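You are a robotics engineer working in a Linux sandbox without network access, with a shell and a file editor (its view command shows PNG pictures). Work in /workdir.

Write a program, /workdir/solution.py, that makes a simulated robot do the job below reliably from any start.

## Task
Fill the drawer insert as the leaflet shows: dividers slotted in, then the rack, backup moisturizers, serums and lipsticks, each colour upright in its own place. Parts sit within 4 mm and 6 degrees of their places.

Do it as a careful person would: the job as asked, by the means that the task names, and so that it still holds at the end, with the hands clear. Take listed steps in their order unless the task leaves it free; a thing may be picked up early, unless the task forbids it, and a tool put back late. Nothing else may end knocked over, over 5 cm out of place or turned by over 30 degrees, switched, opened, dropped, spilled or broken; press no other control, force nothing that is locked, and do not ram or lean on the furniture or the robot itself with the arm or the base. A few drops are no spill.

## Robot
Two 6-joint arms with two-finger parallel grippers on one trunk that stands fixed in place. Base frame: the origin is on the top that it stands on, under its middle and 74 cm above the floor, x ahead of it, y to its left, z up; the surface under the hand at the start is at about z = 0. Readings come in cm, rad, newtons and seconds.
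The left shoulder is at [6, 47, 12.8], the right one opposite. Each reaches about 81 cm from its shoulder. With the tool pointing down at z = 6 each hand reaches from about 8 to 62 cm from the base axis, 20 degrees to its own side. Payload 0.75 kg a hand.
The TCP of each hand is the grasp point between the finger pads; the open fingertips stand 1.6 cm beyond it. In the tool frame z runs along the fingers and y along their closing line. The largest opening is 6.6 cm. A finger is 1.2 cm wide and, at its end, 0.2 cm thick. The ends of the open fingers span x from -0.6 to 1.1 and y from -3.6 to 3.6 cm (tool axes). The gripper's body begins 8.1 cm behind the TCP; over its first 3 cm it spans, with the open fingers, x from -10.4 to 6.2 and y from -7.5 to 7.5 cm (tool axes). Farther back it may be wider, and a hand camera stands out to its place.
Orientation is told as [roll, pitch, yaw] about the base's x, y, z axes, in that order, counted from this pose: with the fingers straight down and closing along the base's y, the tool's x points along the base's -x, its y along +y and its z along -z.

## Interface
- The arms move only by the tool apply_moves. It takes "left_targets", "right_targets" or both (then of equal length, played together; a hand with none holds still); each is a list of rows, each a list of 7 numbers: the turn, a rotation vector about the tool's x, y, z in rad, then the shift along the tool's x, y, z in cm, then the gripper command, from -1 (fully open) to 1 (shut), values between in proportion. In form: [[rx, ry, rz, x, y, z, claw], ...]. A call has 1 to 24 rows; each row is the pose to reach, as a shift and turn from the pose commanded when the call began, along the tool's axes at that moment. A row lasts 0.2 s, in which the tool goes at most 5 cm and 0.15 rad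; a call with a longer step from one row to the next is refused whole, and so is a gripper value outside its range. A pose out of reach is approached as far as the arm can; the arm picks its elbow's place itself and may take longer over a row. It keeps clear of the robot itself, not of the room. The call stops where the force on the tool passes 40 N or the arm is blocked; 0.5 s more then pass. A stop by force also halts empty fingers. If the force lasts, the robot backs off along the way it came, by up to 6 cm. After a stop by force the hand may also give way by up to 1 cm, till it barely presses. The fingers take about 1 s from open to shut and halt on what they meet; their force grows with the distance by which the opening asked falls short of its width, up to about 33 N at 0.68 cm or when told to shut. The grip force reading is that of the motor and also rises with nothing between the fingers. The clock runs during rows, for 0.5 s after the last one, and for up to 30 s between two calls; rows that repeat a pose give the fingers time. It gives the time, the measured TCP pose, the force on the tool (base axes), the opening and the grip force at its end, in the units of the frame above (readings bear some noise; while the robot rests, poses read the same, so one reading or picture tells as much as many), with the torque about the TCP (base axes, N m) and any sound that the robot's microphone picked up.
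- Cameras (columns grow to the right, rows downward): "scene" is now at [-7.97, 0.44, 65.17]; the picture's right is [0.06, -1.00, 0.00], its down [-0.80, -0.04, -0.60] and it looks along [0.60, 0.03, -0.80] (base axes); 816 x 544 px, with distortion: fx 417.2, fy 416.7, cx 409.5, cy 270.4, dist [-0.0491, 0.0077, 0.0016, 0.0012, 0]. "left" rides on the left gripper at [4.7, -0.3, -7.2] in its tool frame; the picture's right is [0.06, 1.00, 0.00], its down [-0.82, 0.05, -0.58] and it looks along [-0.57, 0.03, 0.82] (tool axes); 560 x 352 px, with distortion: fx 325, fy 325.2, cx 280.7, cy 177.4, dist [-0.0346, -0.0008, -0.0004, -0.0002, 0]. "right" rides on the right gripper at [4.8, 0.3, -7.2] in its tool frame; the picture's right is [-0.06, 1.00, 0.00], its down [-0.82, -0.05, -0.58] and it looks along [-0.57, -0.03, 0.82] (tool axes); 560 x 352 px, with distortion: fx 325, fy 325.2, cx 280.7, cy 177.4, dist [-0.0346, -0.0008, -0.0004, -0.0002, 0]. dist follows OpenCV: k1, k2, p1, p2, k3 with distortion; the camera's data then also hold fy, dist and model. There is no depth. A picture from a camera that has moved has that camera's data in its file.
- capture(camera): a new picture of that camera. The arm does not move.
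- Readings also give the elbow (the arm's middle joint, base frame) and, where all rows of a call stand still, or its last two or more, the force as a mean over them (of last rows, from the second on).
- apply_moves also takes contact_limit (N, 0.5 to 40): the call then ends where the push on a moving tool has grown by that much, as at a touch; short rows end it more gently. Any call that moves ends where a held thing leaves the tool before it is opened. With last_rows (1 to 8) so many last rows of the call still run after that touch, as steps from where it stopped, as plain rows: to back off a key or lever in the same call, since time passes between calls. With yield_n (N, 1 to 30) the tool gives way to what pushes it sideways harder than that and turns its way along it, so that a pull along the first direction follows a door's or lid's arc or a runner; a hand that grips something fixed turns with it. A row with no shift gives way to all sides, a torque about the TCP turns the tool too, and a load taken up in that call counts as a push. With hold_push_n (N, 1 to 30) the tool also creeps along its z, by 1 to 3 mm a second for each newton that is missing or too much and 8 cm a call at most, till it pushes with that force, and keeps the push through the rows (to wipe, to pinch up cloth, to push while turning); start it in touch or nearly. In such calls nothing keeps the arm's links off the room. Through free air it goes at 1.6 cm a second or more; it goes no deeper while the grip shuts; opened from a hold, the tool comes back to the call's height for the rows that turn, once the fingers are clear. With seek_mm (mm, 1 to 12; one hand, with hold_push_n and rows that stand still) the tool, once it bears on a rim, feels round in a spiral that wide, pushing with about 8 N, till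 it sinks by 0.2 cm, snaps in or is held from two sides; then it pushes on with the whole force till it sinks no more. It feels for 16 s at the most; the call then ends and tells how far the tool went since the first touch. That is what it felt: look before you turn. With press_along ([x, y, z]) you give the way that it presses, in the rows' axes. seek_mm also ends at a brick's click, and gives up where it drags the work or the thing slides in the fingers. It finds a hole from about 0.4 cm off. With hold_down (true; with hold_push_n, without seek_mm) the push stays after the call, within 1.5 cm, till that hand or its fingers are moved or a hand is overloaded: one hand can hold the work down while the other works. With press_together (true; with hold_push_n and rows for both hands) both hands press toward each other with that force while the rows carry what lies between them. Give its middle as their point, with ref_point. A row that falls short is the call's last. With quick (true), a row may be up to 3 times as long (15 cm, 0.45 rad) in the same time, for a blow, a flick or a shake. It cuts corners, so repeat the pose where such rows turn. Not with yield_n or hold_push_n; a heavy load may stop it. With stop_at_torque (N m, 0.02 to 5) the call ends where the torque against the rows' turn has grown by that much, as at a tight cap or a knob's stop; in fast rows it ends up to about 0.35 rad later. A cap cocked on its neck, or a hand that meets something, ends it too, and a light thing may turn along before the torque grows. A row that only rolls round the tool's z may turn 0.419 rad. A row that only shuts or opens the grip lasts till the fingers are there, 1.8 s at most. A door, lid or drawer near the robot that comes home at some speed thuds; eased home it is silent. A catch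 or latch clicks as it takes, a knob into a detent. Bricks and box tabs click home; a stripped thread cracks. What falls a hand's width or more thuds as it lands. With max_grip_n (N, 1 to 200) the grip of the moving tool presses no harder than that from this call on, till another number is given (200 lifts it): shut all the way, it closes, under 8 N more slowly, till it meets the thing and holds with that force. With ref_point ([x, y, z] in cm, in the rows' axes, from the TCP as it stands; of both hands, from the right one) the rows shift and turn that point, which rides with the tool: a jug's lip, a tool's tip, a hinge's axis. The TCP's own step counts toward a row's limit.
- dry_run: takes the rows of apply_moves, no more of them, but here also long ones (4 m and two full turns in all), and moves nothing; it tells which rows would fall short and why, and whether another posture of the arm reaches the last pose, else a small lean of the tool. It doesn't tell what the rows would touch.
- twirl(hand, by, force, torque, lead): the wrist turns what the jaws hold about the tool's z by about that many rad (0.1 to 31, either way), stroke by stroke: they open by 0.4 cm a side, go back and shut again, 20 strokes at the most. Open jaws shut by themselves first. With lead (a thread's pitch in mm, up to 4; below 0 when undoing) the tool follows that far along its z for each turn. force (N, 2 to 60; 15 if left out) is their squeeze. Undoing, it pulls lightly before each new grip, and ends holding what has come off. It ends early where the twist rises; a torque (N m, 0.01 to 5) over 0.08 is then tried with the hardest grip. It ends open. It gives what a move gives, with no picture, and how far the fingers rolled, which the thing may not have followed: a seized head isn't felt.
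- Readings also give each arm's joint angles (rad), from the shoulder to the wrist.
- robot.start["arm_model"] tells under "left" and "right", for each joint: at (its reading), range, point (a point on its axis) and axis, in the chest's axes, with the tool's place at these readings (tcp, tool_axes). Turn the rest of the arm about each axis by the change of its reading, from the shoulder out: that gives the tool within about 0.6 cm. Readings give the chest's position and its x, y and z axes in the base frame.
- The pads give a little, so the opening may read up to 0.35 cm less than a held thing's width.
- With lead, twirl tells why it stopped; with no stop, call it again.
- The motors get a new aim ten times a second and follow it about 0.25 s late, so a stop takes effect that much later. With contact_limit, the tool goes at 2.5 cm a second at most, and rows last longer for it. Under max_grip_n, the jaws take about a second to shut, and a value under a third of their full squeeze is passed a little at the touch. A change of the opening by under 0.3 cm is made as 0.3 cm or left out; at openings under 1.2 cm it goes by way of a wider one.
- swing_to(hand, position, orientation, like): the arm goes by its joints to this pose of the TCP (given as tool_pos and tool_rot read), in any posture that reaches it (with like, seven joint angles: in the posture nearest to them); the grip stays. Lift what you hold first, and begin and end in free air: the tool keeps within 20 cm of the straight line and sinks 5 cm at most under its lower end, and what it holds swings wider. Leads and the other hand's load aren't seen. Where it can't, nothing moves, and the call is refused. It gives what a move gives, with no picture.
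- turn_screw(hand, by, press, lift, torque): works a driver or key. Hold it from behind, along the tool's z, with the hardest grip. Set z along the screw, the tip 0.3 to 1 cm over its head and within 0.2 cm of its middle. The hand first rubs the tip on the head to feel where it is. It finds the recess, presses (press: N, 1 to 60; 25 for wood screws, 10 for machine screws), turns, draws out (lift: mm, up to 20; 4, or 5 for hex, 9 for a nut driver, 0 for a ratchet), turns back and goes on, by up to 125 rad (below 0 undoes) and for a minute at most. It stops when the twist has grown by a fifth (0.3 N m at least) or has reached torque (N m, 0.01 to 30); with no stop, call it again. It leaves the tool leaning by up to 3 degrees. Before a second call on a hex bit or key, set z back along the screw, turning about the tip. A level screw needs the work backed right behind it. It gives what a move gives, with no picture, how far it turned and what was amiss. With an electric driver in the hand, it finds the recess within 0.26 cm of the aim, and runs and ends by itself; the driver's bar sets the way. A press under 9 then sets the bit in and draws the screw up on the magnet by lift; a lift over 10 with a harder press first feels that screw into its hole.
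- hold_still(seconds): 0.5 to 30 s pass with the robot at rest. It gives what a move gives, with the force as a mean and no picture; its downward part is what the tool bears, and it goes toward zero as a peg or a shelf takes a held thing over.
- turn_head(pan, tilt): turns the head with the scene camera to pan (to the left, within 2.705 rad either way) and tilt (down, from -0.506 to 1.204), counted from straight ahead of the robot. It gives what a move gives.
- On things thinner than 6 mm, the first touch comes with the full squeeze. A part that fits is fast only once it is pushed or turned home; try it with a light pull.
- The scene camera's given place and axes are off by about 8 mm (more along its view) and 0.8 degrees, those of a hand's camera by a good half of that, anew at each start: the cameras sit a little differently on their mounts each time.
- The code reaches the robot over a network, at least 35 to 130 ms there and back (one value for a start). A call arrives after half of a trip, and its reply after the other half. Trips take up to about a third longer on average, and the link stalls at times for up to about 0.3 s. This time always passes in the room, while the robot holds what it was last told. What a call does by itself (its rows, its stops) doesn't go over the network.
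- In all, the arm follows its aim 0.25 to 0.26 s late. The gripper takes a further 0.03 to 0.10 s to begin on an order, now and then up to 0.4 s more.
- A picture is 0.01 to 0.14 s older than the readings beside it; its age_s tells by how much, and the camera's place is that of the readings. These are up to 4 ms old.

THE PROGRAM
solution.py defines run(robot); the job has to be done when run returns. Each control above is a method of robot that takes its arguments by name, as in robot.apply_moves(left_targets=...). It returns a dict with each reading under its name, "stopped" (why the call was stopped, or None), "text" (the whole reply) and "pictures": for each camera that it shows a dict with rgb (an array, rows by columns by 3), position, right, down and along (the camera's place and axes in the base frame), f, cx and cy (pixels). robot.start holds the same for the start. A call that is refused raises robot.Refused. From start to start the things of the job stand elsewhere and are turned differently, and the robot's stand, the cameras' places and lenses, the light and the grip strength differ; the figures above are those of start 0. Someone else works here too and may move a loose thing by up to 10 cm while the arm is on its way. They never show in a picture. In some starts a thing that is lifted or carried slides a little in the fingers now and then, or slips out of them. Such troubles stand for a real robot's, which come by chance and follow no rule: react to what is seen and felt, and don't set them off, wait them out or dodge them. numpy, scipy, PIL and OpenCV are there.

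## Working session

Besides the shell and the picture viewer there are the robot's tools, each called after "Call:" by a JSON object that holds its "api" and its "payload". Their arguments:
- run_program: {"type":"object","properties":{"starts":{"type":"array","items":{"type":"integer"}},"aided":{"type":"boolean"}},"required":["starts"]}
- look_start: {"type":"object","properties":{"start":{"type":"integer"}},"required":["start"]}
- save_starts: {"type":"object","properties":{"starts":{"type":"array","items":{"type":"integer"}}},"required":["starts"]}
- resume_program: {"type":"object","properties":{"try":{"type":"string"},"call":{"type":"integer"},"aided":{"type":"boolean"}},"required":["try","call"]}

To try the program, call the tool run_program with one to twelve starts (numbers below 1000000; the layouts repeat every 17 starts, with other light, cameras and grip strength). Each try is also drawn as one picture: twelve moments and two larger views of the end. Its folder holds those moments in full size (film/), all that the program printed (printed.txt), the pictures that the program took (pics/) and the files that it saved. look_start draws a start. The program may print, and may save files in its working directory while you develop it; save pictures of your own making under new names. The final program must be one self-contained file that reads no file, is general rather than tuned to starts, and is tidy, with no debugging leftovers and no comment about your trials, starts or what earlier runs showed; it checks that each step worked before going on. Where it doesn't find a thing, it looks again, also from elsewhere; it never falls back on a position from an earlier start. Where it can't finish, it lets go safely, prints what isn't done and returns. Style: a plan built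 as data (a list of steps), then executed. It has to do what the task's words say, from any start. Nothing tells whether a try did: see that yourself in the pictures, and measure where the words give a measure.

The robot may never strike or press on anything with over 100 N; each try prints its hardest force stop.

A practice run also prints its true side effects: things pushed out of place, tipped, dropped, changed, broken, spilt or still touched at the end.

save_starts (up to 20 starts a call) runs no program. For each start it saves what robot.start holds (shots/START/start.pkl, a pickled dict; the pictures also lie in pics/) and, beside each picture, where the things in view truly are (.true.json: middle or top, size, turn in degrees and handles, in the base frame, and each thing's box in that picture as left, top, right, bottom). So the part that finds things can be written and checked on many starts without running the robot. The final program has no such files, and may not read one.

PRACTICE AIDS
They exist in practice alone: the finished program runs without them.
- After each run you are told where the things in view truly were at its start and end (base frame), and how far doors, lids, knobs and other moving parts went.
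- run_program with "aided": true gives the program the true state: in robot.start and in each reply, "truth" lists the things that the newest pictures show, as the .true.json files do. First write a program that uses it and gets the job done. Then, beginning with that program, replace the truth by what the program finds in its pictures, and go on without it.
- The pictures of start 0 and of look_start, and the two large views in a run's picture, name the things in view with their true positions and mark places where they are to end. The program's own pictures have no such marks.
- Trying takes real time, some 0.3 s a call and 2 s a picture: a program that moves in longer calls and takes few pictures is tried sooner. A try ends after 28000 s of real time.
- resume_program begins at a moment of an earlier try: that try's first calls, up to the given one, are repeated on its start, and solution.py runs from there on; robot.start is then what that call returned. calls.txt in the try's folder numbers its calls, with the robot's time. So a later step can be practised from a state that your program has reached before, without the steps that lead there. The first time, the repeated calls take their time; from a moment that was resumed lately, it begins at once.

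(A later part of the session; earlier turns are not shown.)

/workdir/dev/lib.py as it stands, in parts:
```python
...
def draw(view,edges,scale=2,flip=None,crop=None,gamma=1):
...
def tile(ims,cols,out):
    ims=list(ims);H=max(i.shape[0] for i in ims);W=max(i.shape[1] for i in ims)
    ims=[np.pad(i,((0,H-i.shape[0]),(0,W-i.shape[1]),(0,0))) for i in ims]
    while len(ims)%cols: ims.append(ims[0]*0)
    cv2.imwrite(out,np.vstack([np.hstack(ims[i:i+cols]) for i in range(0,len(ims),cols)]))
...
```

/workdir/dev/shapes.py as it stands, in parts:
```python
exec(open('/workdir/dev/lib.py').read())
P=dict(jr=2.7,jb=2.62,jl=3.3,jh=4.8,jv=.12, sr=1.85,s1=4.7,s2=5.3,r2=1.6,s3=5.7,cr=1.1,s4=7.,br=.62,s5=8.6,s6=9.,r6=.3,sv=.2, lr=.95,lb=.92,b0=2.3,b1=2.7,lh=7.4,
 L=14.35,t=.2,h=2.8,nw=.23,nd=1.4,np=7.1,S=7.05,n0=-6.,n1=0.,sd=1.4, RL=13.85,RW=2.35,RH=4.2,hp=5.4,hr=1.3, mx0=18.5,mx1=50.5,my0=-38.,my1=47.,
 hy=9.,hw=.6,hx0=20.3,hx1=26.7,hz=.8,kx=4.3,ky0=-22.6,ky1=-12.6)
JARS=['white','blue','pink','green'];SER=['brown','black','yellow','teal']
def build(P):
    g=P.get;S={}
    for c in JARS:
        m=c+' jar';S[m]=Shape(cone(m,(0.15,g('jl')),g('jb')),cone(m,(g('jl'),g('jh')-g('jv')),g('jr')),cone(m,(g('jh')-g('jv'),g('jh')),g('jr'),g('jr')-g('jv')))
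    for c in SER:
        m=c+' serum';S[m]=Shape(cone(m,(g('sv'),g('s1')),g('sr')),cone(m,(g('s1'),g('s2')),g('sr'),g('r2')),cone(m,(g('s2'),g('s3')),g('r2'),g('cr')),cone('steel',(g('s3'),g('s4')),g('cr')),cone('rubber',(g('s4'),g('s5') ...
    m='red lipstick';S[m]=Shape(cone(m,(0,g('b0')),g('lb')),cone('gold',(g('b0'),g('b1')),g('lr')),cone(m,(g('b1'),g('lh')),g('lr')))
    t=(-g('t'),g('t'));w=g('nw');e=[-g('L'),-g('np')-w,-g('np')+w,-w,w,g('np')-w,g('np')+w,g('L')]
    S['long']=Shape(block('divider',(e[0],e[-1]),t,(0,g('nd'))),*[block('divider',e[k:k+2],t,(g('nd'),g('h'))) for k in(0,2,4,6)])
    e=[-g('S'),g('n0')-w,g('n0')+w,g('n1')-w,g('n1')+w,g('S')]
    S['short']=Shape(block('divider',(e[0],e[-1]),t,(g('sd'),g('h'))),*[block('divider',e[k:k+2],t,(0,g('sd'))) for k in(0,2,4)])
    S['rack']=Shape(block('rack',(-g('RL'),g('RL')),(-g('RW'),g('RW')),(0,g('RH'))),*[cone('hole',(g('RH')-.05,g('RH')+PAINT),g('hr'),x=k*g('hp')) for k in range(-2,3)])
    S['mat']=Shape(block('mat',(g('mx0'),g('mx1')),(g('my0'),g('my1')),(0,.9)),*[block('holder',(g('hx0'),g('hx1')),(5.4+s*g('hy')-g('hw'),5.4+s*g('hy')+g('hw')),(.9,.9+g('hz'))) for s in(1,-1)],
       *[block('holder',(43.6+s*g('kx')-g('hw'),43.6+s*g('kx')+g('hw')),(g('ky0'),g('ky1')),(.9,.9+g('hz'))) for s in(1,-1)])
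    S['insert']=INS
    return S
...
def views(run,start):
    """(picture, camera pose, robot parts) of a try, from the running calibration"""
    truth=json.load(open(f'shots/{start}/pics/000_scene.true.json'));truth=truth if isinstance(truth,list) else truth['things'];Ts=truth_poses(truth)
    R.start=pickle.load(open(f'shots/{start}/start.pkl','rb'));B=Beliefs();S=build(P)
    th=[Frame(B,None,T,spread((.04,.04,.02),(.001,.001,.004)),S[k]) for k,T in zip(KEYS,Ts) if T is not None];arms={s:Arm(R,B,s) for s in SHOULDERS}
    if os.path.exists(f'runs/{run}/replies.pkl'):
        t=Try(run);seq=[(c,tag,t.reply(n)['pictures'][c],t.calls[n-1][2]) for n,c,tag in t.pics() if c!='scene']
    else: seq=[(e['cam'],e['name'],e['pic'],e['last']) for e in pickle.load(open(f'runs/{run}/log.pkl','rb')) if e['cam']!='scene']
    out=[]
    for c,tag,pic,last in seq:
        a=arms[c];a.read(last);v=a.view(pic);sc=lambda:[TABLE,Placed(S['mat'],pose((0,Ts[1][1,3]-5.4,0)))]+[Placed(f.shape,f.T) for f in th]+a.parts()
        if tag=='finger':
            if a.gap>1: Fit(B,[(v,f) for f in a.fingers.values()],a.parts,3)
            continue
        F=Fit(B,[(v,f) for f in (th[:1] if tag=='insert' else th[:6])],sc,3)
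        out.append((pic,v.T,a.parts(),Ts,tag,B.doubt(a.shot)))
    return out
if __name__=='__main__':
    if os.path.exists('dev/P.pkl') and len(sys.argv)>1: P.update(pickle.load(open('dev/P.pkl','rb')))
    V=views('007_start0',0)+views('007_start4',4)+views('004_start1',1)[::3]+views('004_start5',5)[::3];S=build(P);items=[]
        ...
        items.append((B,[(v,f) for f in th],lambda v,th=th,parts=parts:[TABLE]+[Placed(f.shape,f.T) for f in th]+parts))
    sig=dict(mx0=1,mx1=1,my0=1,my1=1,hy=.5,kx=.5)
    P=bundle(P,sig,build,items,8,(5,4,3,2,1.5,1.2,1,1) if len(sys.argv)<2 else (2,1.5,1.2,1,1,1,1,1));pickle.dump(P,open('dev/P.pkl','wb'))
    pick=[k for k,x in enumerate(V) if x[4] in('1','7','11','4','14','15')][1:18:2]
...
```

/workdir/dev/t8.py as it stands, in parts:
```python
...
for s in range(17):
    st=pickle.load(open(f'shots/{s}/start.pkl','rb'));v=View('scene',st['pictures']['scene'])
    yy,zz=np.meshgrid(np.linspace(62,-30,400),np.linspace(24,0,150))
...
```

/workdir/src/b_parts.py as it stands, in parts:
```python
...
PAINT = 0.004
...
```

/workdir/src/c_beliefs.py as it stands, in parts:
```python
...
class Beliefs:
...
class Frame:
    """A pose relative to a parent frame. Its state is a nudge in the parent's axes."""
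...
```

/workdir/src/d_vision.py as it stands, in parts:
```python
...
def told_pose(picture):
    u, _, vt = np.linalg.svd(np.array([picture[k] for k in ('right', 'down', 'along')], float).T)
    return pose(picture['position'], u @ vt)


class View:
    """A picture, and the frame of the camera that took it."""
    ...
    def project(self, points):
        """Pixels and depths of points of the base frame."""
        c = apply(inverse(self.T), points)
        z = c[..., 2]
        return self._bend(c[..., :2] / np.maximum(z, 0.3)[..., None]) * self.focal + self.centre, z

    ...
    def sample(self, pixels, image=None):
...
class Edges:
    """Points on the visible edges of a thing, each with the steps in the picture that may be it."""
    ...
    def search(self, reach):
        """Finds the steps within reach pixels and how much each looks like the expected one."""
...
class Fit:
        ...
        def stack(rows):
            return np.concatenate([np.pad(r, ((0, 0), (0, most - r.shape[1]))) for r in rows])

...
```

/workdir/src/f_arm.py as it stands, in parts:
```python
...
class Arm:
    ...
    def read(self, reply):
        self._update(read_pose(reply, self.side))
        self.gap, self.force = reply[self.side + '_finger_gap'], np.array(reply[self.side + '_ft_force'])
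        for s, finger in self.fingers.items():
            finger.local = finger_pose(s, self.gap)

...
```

View /workdir/v/a.png

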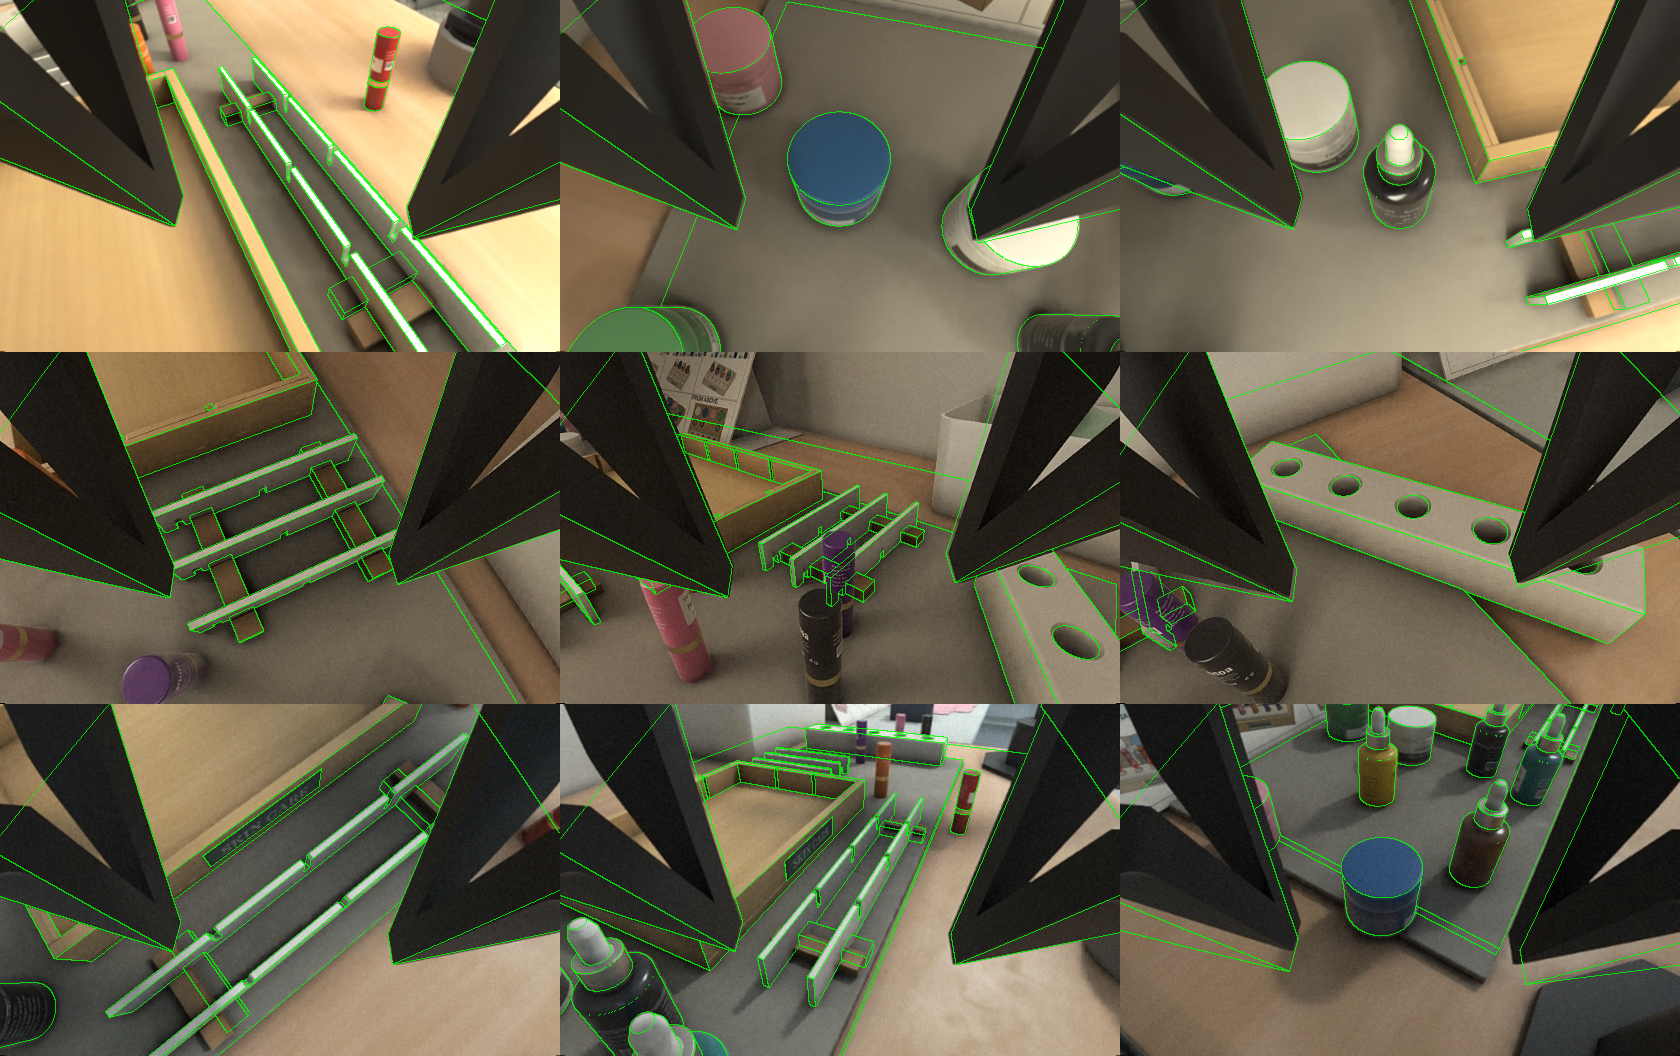

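```bash
cd /workdir; export OMP_NUM_THREADS=1; python3 - <<'E'
import pickle
s=open('dev/shapes.py').read()
s=s.replace("hy=9.,hw=.6","hl=11.,hy=9.,hw=.6").replace("(5.4+s*g('hy')-g('hw'),5.4+s*g('hy')+g('hw')),(.9,.9+g('hz'))) for s in(1,-1)]","(5.4+s-g('hw'),5.4+s+g('hw')),(.9,.9+g('hz'))) for s in(g('hl'),-g('hy'))]")
s=s.replace("hp=5.4,hr=1.3","hp=5.4,hr=1.3,ht=4.2").replace("(g('RH')-.05,g('RH')+PAINT)","(g('RH')-.05,g('ht'))")
s=s.replace("(2,1.5,1.2,1,1,1,1,1)","(3,2,1.5,1.2,1,1,1,1)").replace("sig=dict(","sig=dict(jv=0,")
s=s[:s.index("    pick=")]+'''    ims=[]
    for tag,nth,size in(('14',0,130),('14',1,130),('14',2,130),('4',0,130),('4',1,130),('4',4,130),('11',1,90),('7',1,90),('15',0,90),('1',0,130),('1',1,130),('13',0,90)):
        k=[k for k,x in enumerate(V) if x[4]==tag][nth];v=items[k][1][0][0]
        ed=[Edges(v,f,items[k][2](0)) for _,f in items[k][1]];ed=[e for e in ed if len(e)]
        for e in ed: e.search(4)
        ims.append(draw(v,ed,200/size,crop=(280-size,176-size*.8,280+size,176+size*.8)))
    tile(ims,4,'v/a.png')
'''
open('dev/shapes.py','w').write(s)
P=pickle.load(open('dev/P.pkl','rb'));P.update(jv=.1,jh=4.8,jr=2.69,s1=4.8,s2=5.35,r2=1.6,sv=.1,sd=1.45,nd=1.3,mx0=19.2,my1=49.,hr=1.2,hp=5.2,hz=.95,ht=4.15)
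pickle.dump(P,open('dev/P.pkl','wb'))
E
rm -f v/a.png; time python3 dev/shapes.py 1
```

```text
support 0.69 {'jr': 2.699, 'jb': 2.657, 'jl': 3.006, 'jh': 4.801, 'sr': 1.794, 's1': 5.114, 's2': 5.142, 'r2': 1.798, 's3': 5.82, 'cr': 1.023, 's4': 7.052, 'br': 0.567, 's5': 8.445, 's6': 8.992, 'r6': 0.348, 'sv': 0.069, 'lr': 0.916, 'lb': 0.886, 'b0': 2.719, 'b1': 3.274, 'lh': 7.437, 'L': 14.313, 't': 0.211, 'h': 2.798, 'nw': 0.257, 'nd': 1.16, 'np': 7.084, 'S': 7.056, 'n0': -5.909, 'n1': 0.101, 'sd': 0.805, 'RL': 13.801, 'RW': 2.321, 'RH': 4.041, 'hp': 5.206, 'hr': 1.117, 'ht': 4.146, 'mx0': 19.528, 'mx1': 52.371, 'my0': -38.354, 'my1': 49.111, 'hl': 10.582, 'hy': 9.506, 'hw': 0.795, 'hx0': 20.024, 'hx1': 26.798, 'hz': 0.93, 'kx': 4.477, 'ky0': -22.729, 'ky1': -12.342}
real	1m57.377s
user	1m55.530s
sys	0m1.746s
```

View /workdir/v/a.png

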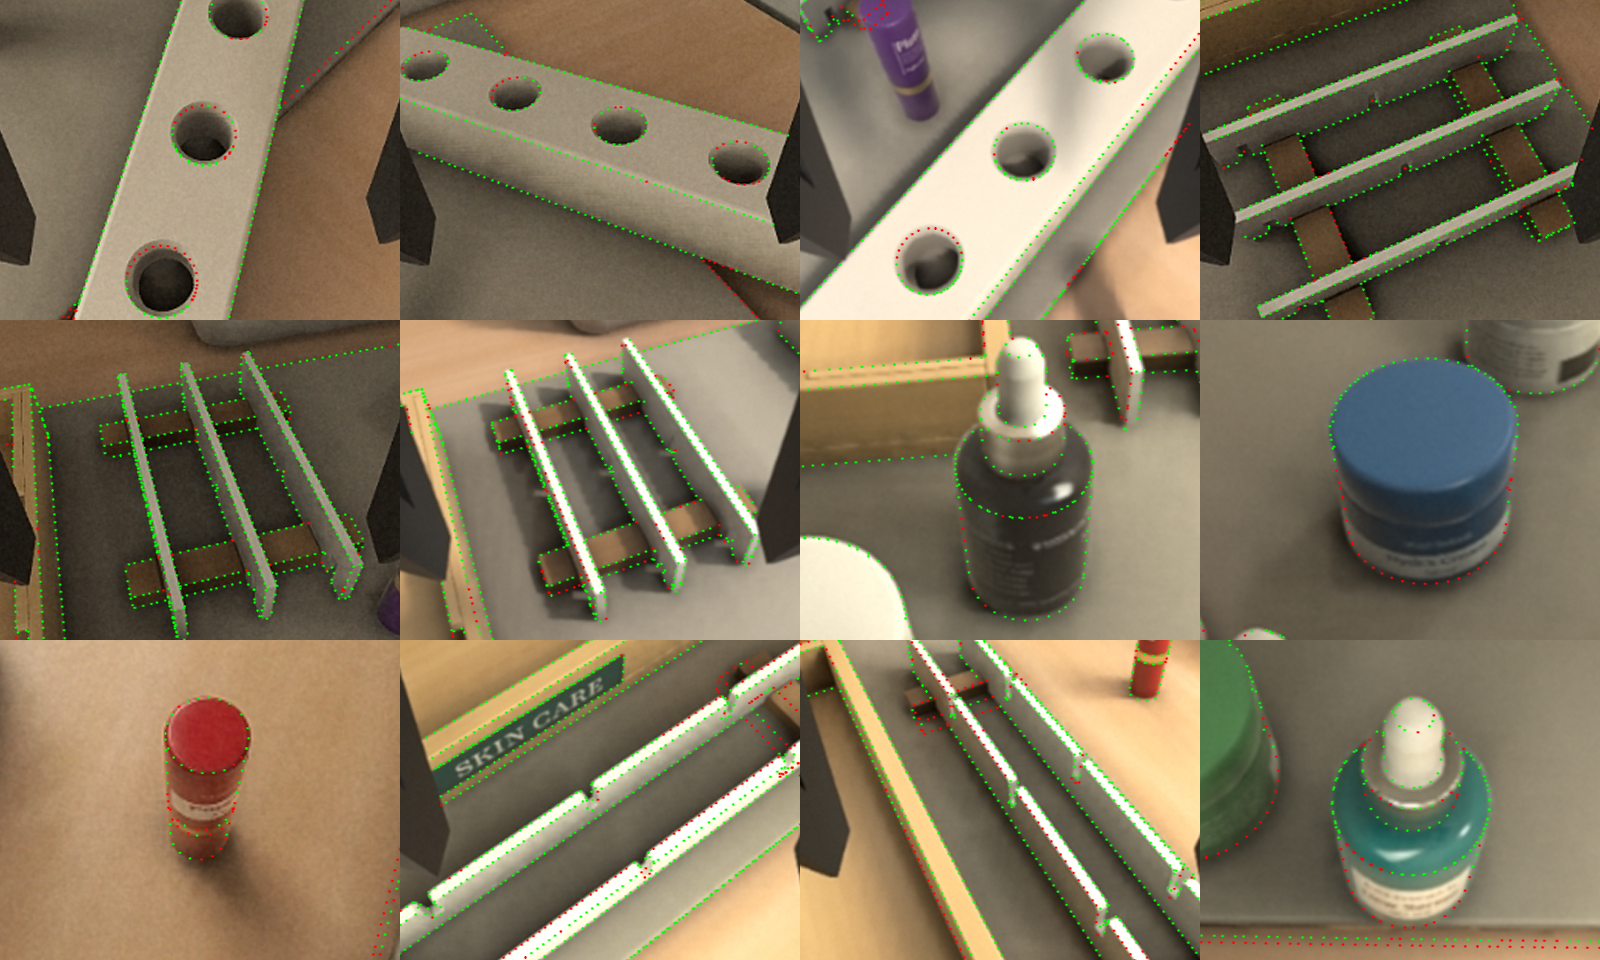

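```bash
cd /workdir; export OMP_NUM_THREADS=1
rm -f v/a.png; cat > dev/t12.py <<'E'
exec(open('/workdir/dev/lib.py').read())
ims=[]
for s in (0,1,4,7,8,10,11,14,16):
    st=pickle.load(open(f'shots/{s}/start.pkl','rb'));p=st['pictures']['scene'];v=View(p,Frame(Beliefs(),None,told_pose(p)))
    k=4;yy,xx=np.meshgrid(np.arange(70,-70,-1/k),np.arange(72,-8,-1/k))
    im=v.sample(v.project(np.stack([xx,yy,0*xx+.9],-1))[0],v.rgb)
    im=np.ascontiguousarray((255*(np.clip(im,0,255)/255)**.8).astype(np.uint8)[...,::-1]);cv2.putText(im,str(s),(3,14),0,.5,(0,255,255))
    for x in range(0,71,10):
        for y in range(-60,61,10): cv2.circle(im,((70-y)*k,(72-x)*k),1,(0,255,255),-1)
    cv2.rectangle(im,(int((70-49)*k),int((72-52.4)*k)),(int((70+38.3)*k),int((72-19.4)*k)),(0,255,0))
    ims.append(im)
tile(ims,3,'v/a.png')
E
python3 dev/t12.py
```

```text
(no output)
```

View /workdir/v/a.png

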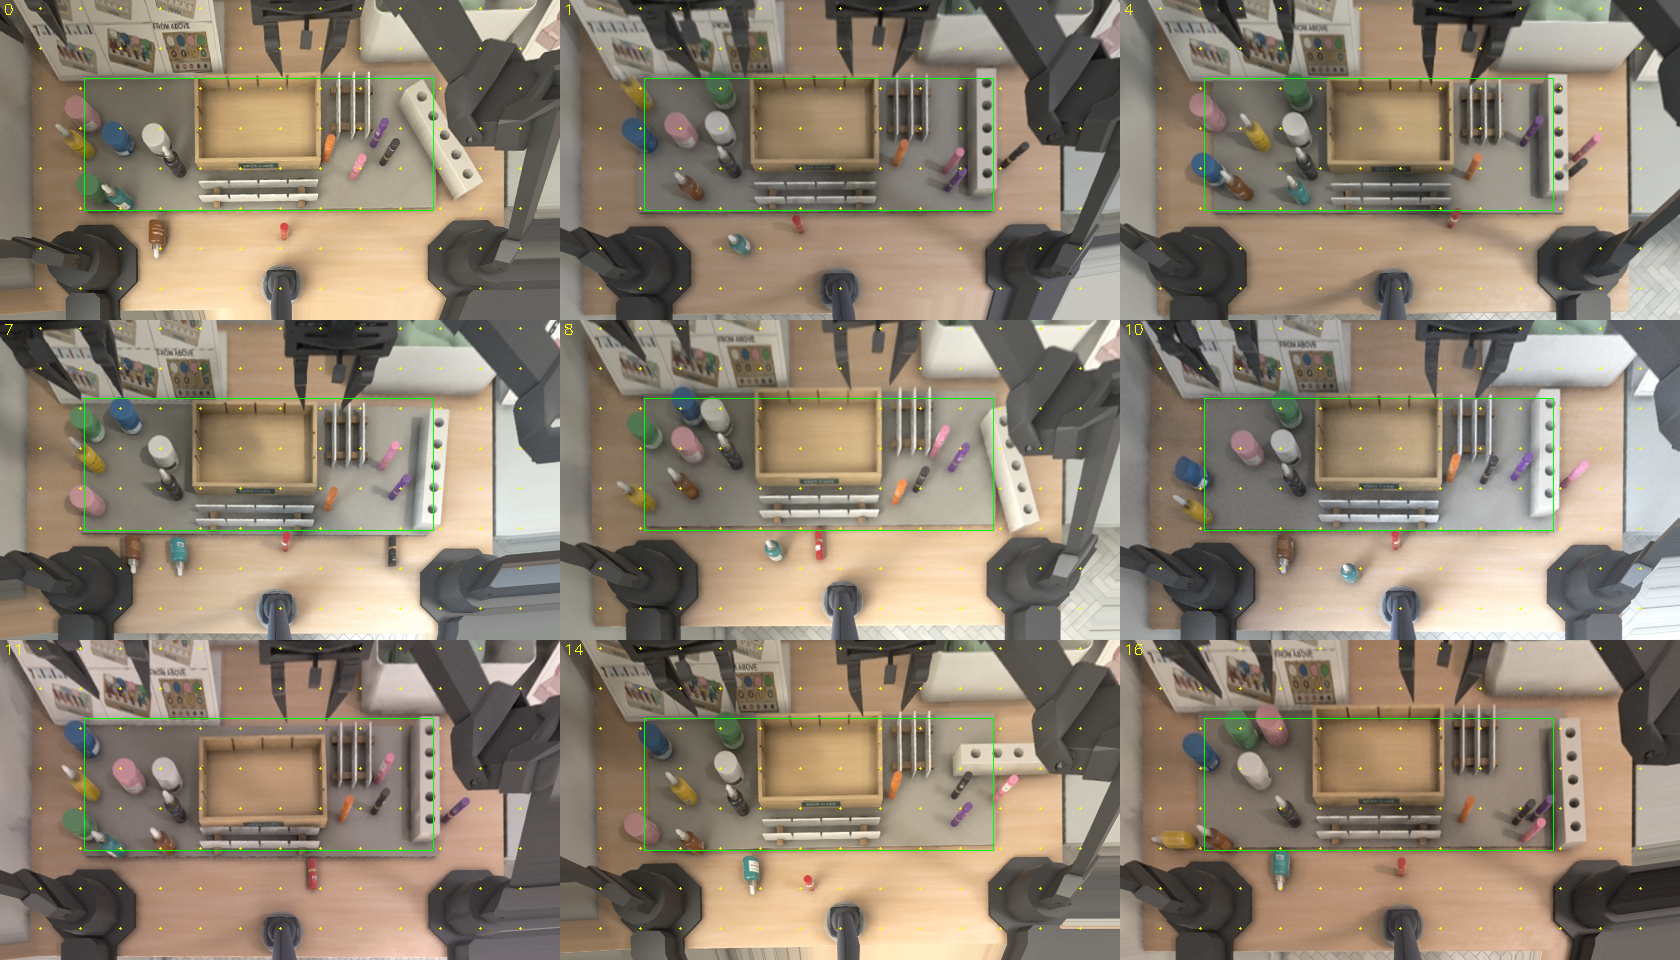

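```bash
cd /workdir; ls -la . src dev runs 2>/dev/null | head -100; wc -l src/*.py dev/*.py
```

```text
.:
total 92
drwxr-xr-x 10 agent agent  4096 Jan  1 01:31 .
drwxr-xr-x 22 root  root   4096 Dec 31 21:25 ..
-rw-r--r--  1 agent agent    43 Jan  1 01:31 .gitignore
drwxr-xr-x  2 agent agent  4096 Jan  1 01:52 dev
drwxr-xr-x  2 agent agent  4096 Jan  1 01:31 old
drwxr-xr-x  2 agent agent  4096 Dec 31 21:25 pics
drwxr-xr-x 14 agent agent  4096 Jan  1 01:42 runs
drwxr-xr-x 19 agent agent  4096 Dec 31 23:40 shots
-rw-r--r--  1 agent agent 42270 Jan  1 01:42 solution.py
drwxr-xr-x  2 agent agent  4096 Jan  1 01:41 src
drwxr-xr-x  3 agent agent  4096 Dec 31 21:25 start0
drwxr-xr-x  2 agent agent  4096 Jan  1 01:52 v

dev:
total 924
drwxr-xr-x  2 agent agent   4096 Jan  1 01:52 .
drwxr-xr-x 10 agent agent   4096 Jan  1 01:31 ..
-rw-r--r--  1 agent agent   1320 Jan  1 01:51 P.pkl
-rw-r--r--  1 agent agent   2688 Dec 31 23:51 base0.py
-rw-r--r--  1 agent agent    469 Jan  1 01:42 build.py
-rw-r--r--  1 agent agent   1706 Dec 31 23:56 bundle.py
-rw-r--r--  1 agent agent   1698 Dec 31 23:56 calib_insert.py
-rw-r--r--  1 agent agent   2726 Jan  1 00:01 calib_insert2.py
-rw-r--r--  1 agent agent 820789 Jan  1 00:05 camposes.pkl
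-rw-r--r--  1 agent agent    932 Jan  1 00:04 camposes.py
-rw-r--r--  1 agent agent   1088 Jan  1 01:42 debug.py
-rw-r--r--  1 agent agent   1902 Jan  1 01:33 fingers.py
-rw-r--r--  1 agent agent   5380 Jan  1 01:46 lib.py
-rw-r--r--  1 agent agent    818 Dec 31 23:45 mont.py
-rw-r--r--  1 agent agent   1110 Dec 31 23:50 plot.py
-rw-r--r--  1 agent agent   5201 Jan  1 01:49 shapes.py
-rw-r--r--  1 agent agent   1175 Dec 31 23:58 t1.py
-rw-r--r--  1 agent agent   1135 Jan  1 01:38 t10.py
-rw-r--r--  1 agent agent   1402 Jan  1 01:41 t11.py
-rw-r--r--  1 agent agent    741 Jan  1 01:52 t12.py
-rw-r--r--  1 agent agent   1357 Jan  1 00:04 t2.py
-rw-r--r--  1 agent agent   1491 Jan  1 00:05 t3.py
-rw-r--r--  1 agent agent    560 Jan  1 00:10 t4.py
-rw-r--r--  1 agent agent   1016 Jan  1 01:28 t5.py
-rw-r--r--  1 agent agent    647 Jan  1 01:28 t6.py
-rw-r--r--  1 agent agent    715 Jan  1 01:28 t7.py
-rw-r--r--  1 agent agent    465 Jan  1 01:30 t8.py
-rw-r--r--  1 agent agent   1104 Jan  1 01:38 t9.py
-rw-r--r--  1 agent agent   1643 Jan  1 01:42 x_collect.py

runs:
total 56
drwxr-xr-x 14 agent agent 4096 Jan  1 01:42 .
drwxr-xr-x 10 agent agent 4096 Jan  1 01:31 ..
drwxr-xr-x  3 agent agent 4096 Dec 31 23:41 002_start11
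drwxr-xr-x  4 agent agent 4096 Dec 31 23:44 003_start2
drwxr-xr-x  4 agent agent 4096 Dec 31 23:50 004_start1
drwxr-xr-x  4 agent agent 4096 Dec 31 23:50 004_start3
drwxr-xr-x  4 agent agent 4096 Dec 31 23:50 004_start5
drwxr-xr-x  4 agent agent 4096 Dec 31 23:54 005_start1
drwxr-xr-x  4 agent agent 4096 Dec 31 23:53 005_start2
drwxr-xr-x  4 agent agent 4096 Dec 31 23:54 005_start3
drwxr-xr-x  4 agent agent 4096 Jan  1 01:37 006_start1
drwxr-xr-x  4 agent agent 4096 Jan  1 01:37 006_start3
drwxr-xr-x  4 agent agent 4096 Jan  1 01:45 007_start0
drwxr-xr-x  4 agent agent 4096 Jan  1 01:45 007_start4

src:
total 60
drwxr-xr-x  2 agent agent  4096 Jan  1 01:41 .
drwxr-xr-x 10 agent agent  4096 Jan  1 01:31 ..
-rw-r--r--  1 agent agent  2466 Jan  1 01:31 a_geometry.py
-rw-r--r--  1 agent agent 10208 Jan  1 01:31 b_models.py
-rw-r--r--  1 agent agent   945 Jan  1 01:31 b_parts.py
-rw-r--r--  1 agent agent  3217 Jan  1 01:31 c_beliefs.py
-rw-r--r--  1 agent agent 12048 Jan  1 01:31 d_vision.py
-rw-r--r--  1 agent agent  4327 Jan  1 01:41 e_hand.py
-rw-r--r--  1 agent agent  6328 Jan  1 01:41 f_arm.py
  108 src/a_geometry.py
  207 src/b_models.py
   19 src/b_parts.py
   87 src/c_beliefs.py
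  238 src/d_vision.py
   99 src/e_hand.py
  133 src/f_arm.py
   52 dev/base0.py
    6 dev/build.py
   27 dev/bundle.py
   28 dev/calib_insert.py
   45 dev/calib_insert2.py
   14 dev/camposes.py
   24 dev/debug.py
   37 dev/fingers.py
   88 dev/lib.py
   15 dev/mont.py
   18 dev/plot.py
   64 dev/shapes.py
   21 dev/t1.py
   15 dev/t10.py
   18 dev/t11.py
   12 dev/t12.py
   16 dev/t2.py
   23 dev/t3.py
   11 dev/t4.py
   15 dev/t5.py
   11 dev/t6.py
    8 dev/t7.py
    9 dev/t8.py
   17 dev/t9.py
   30 dev/x_collect.py
 1515 total
```

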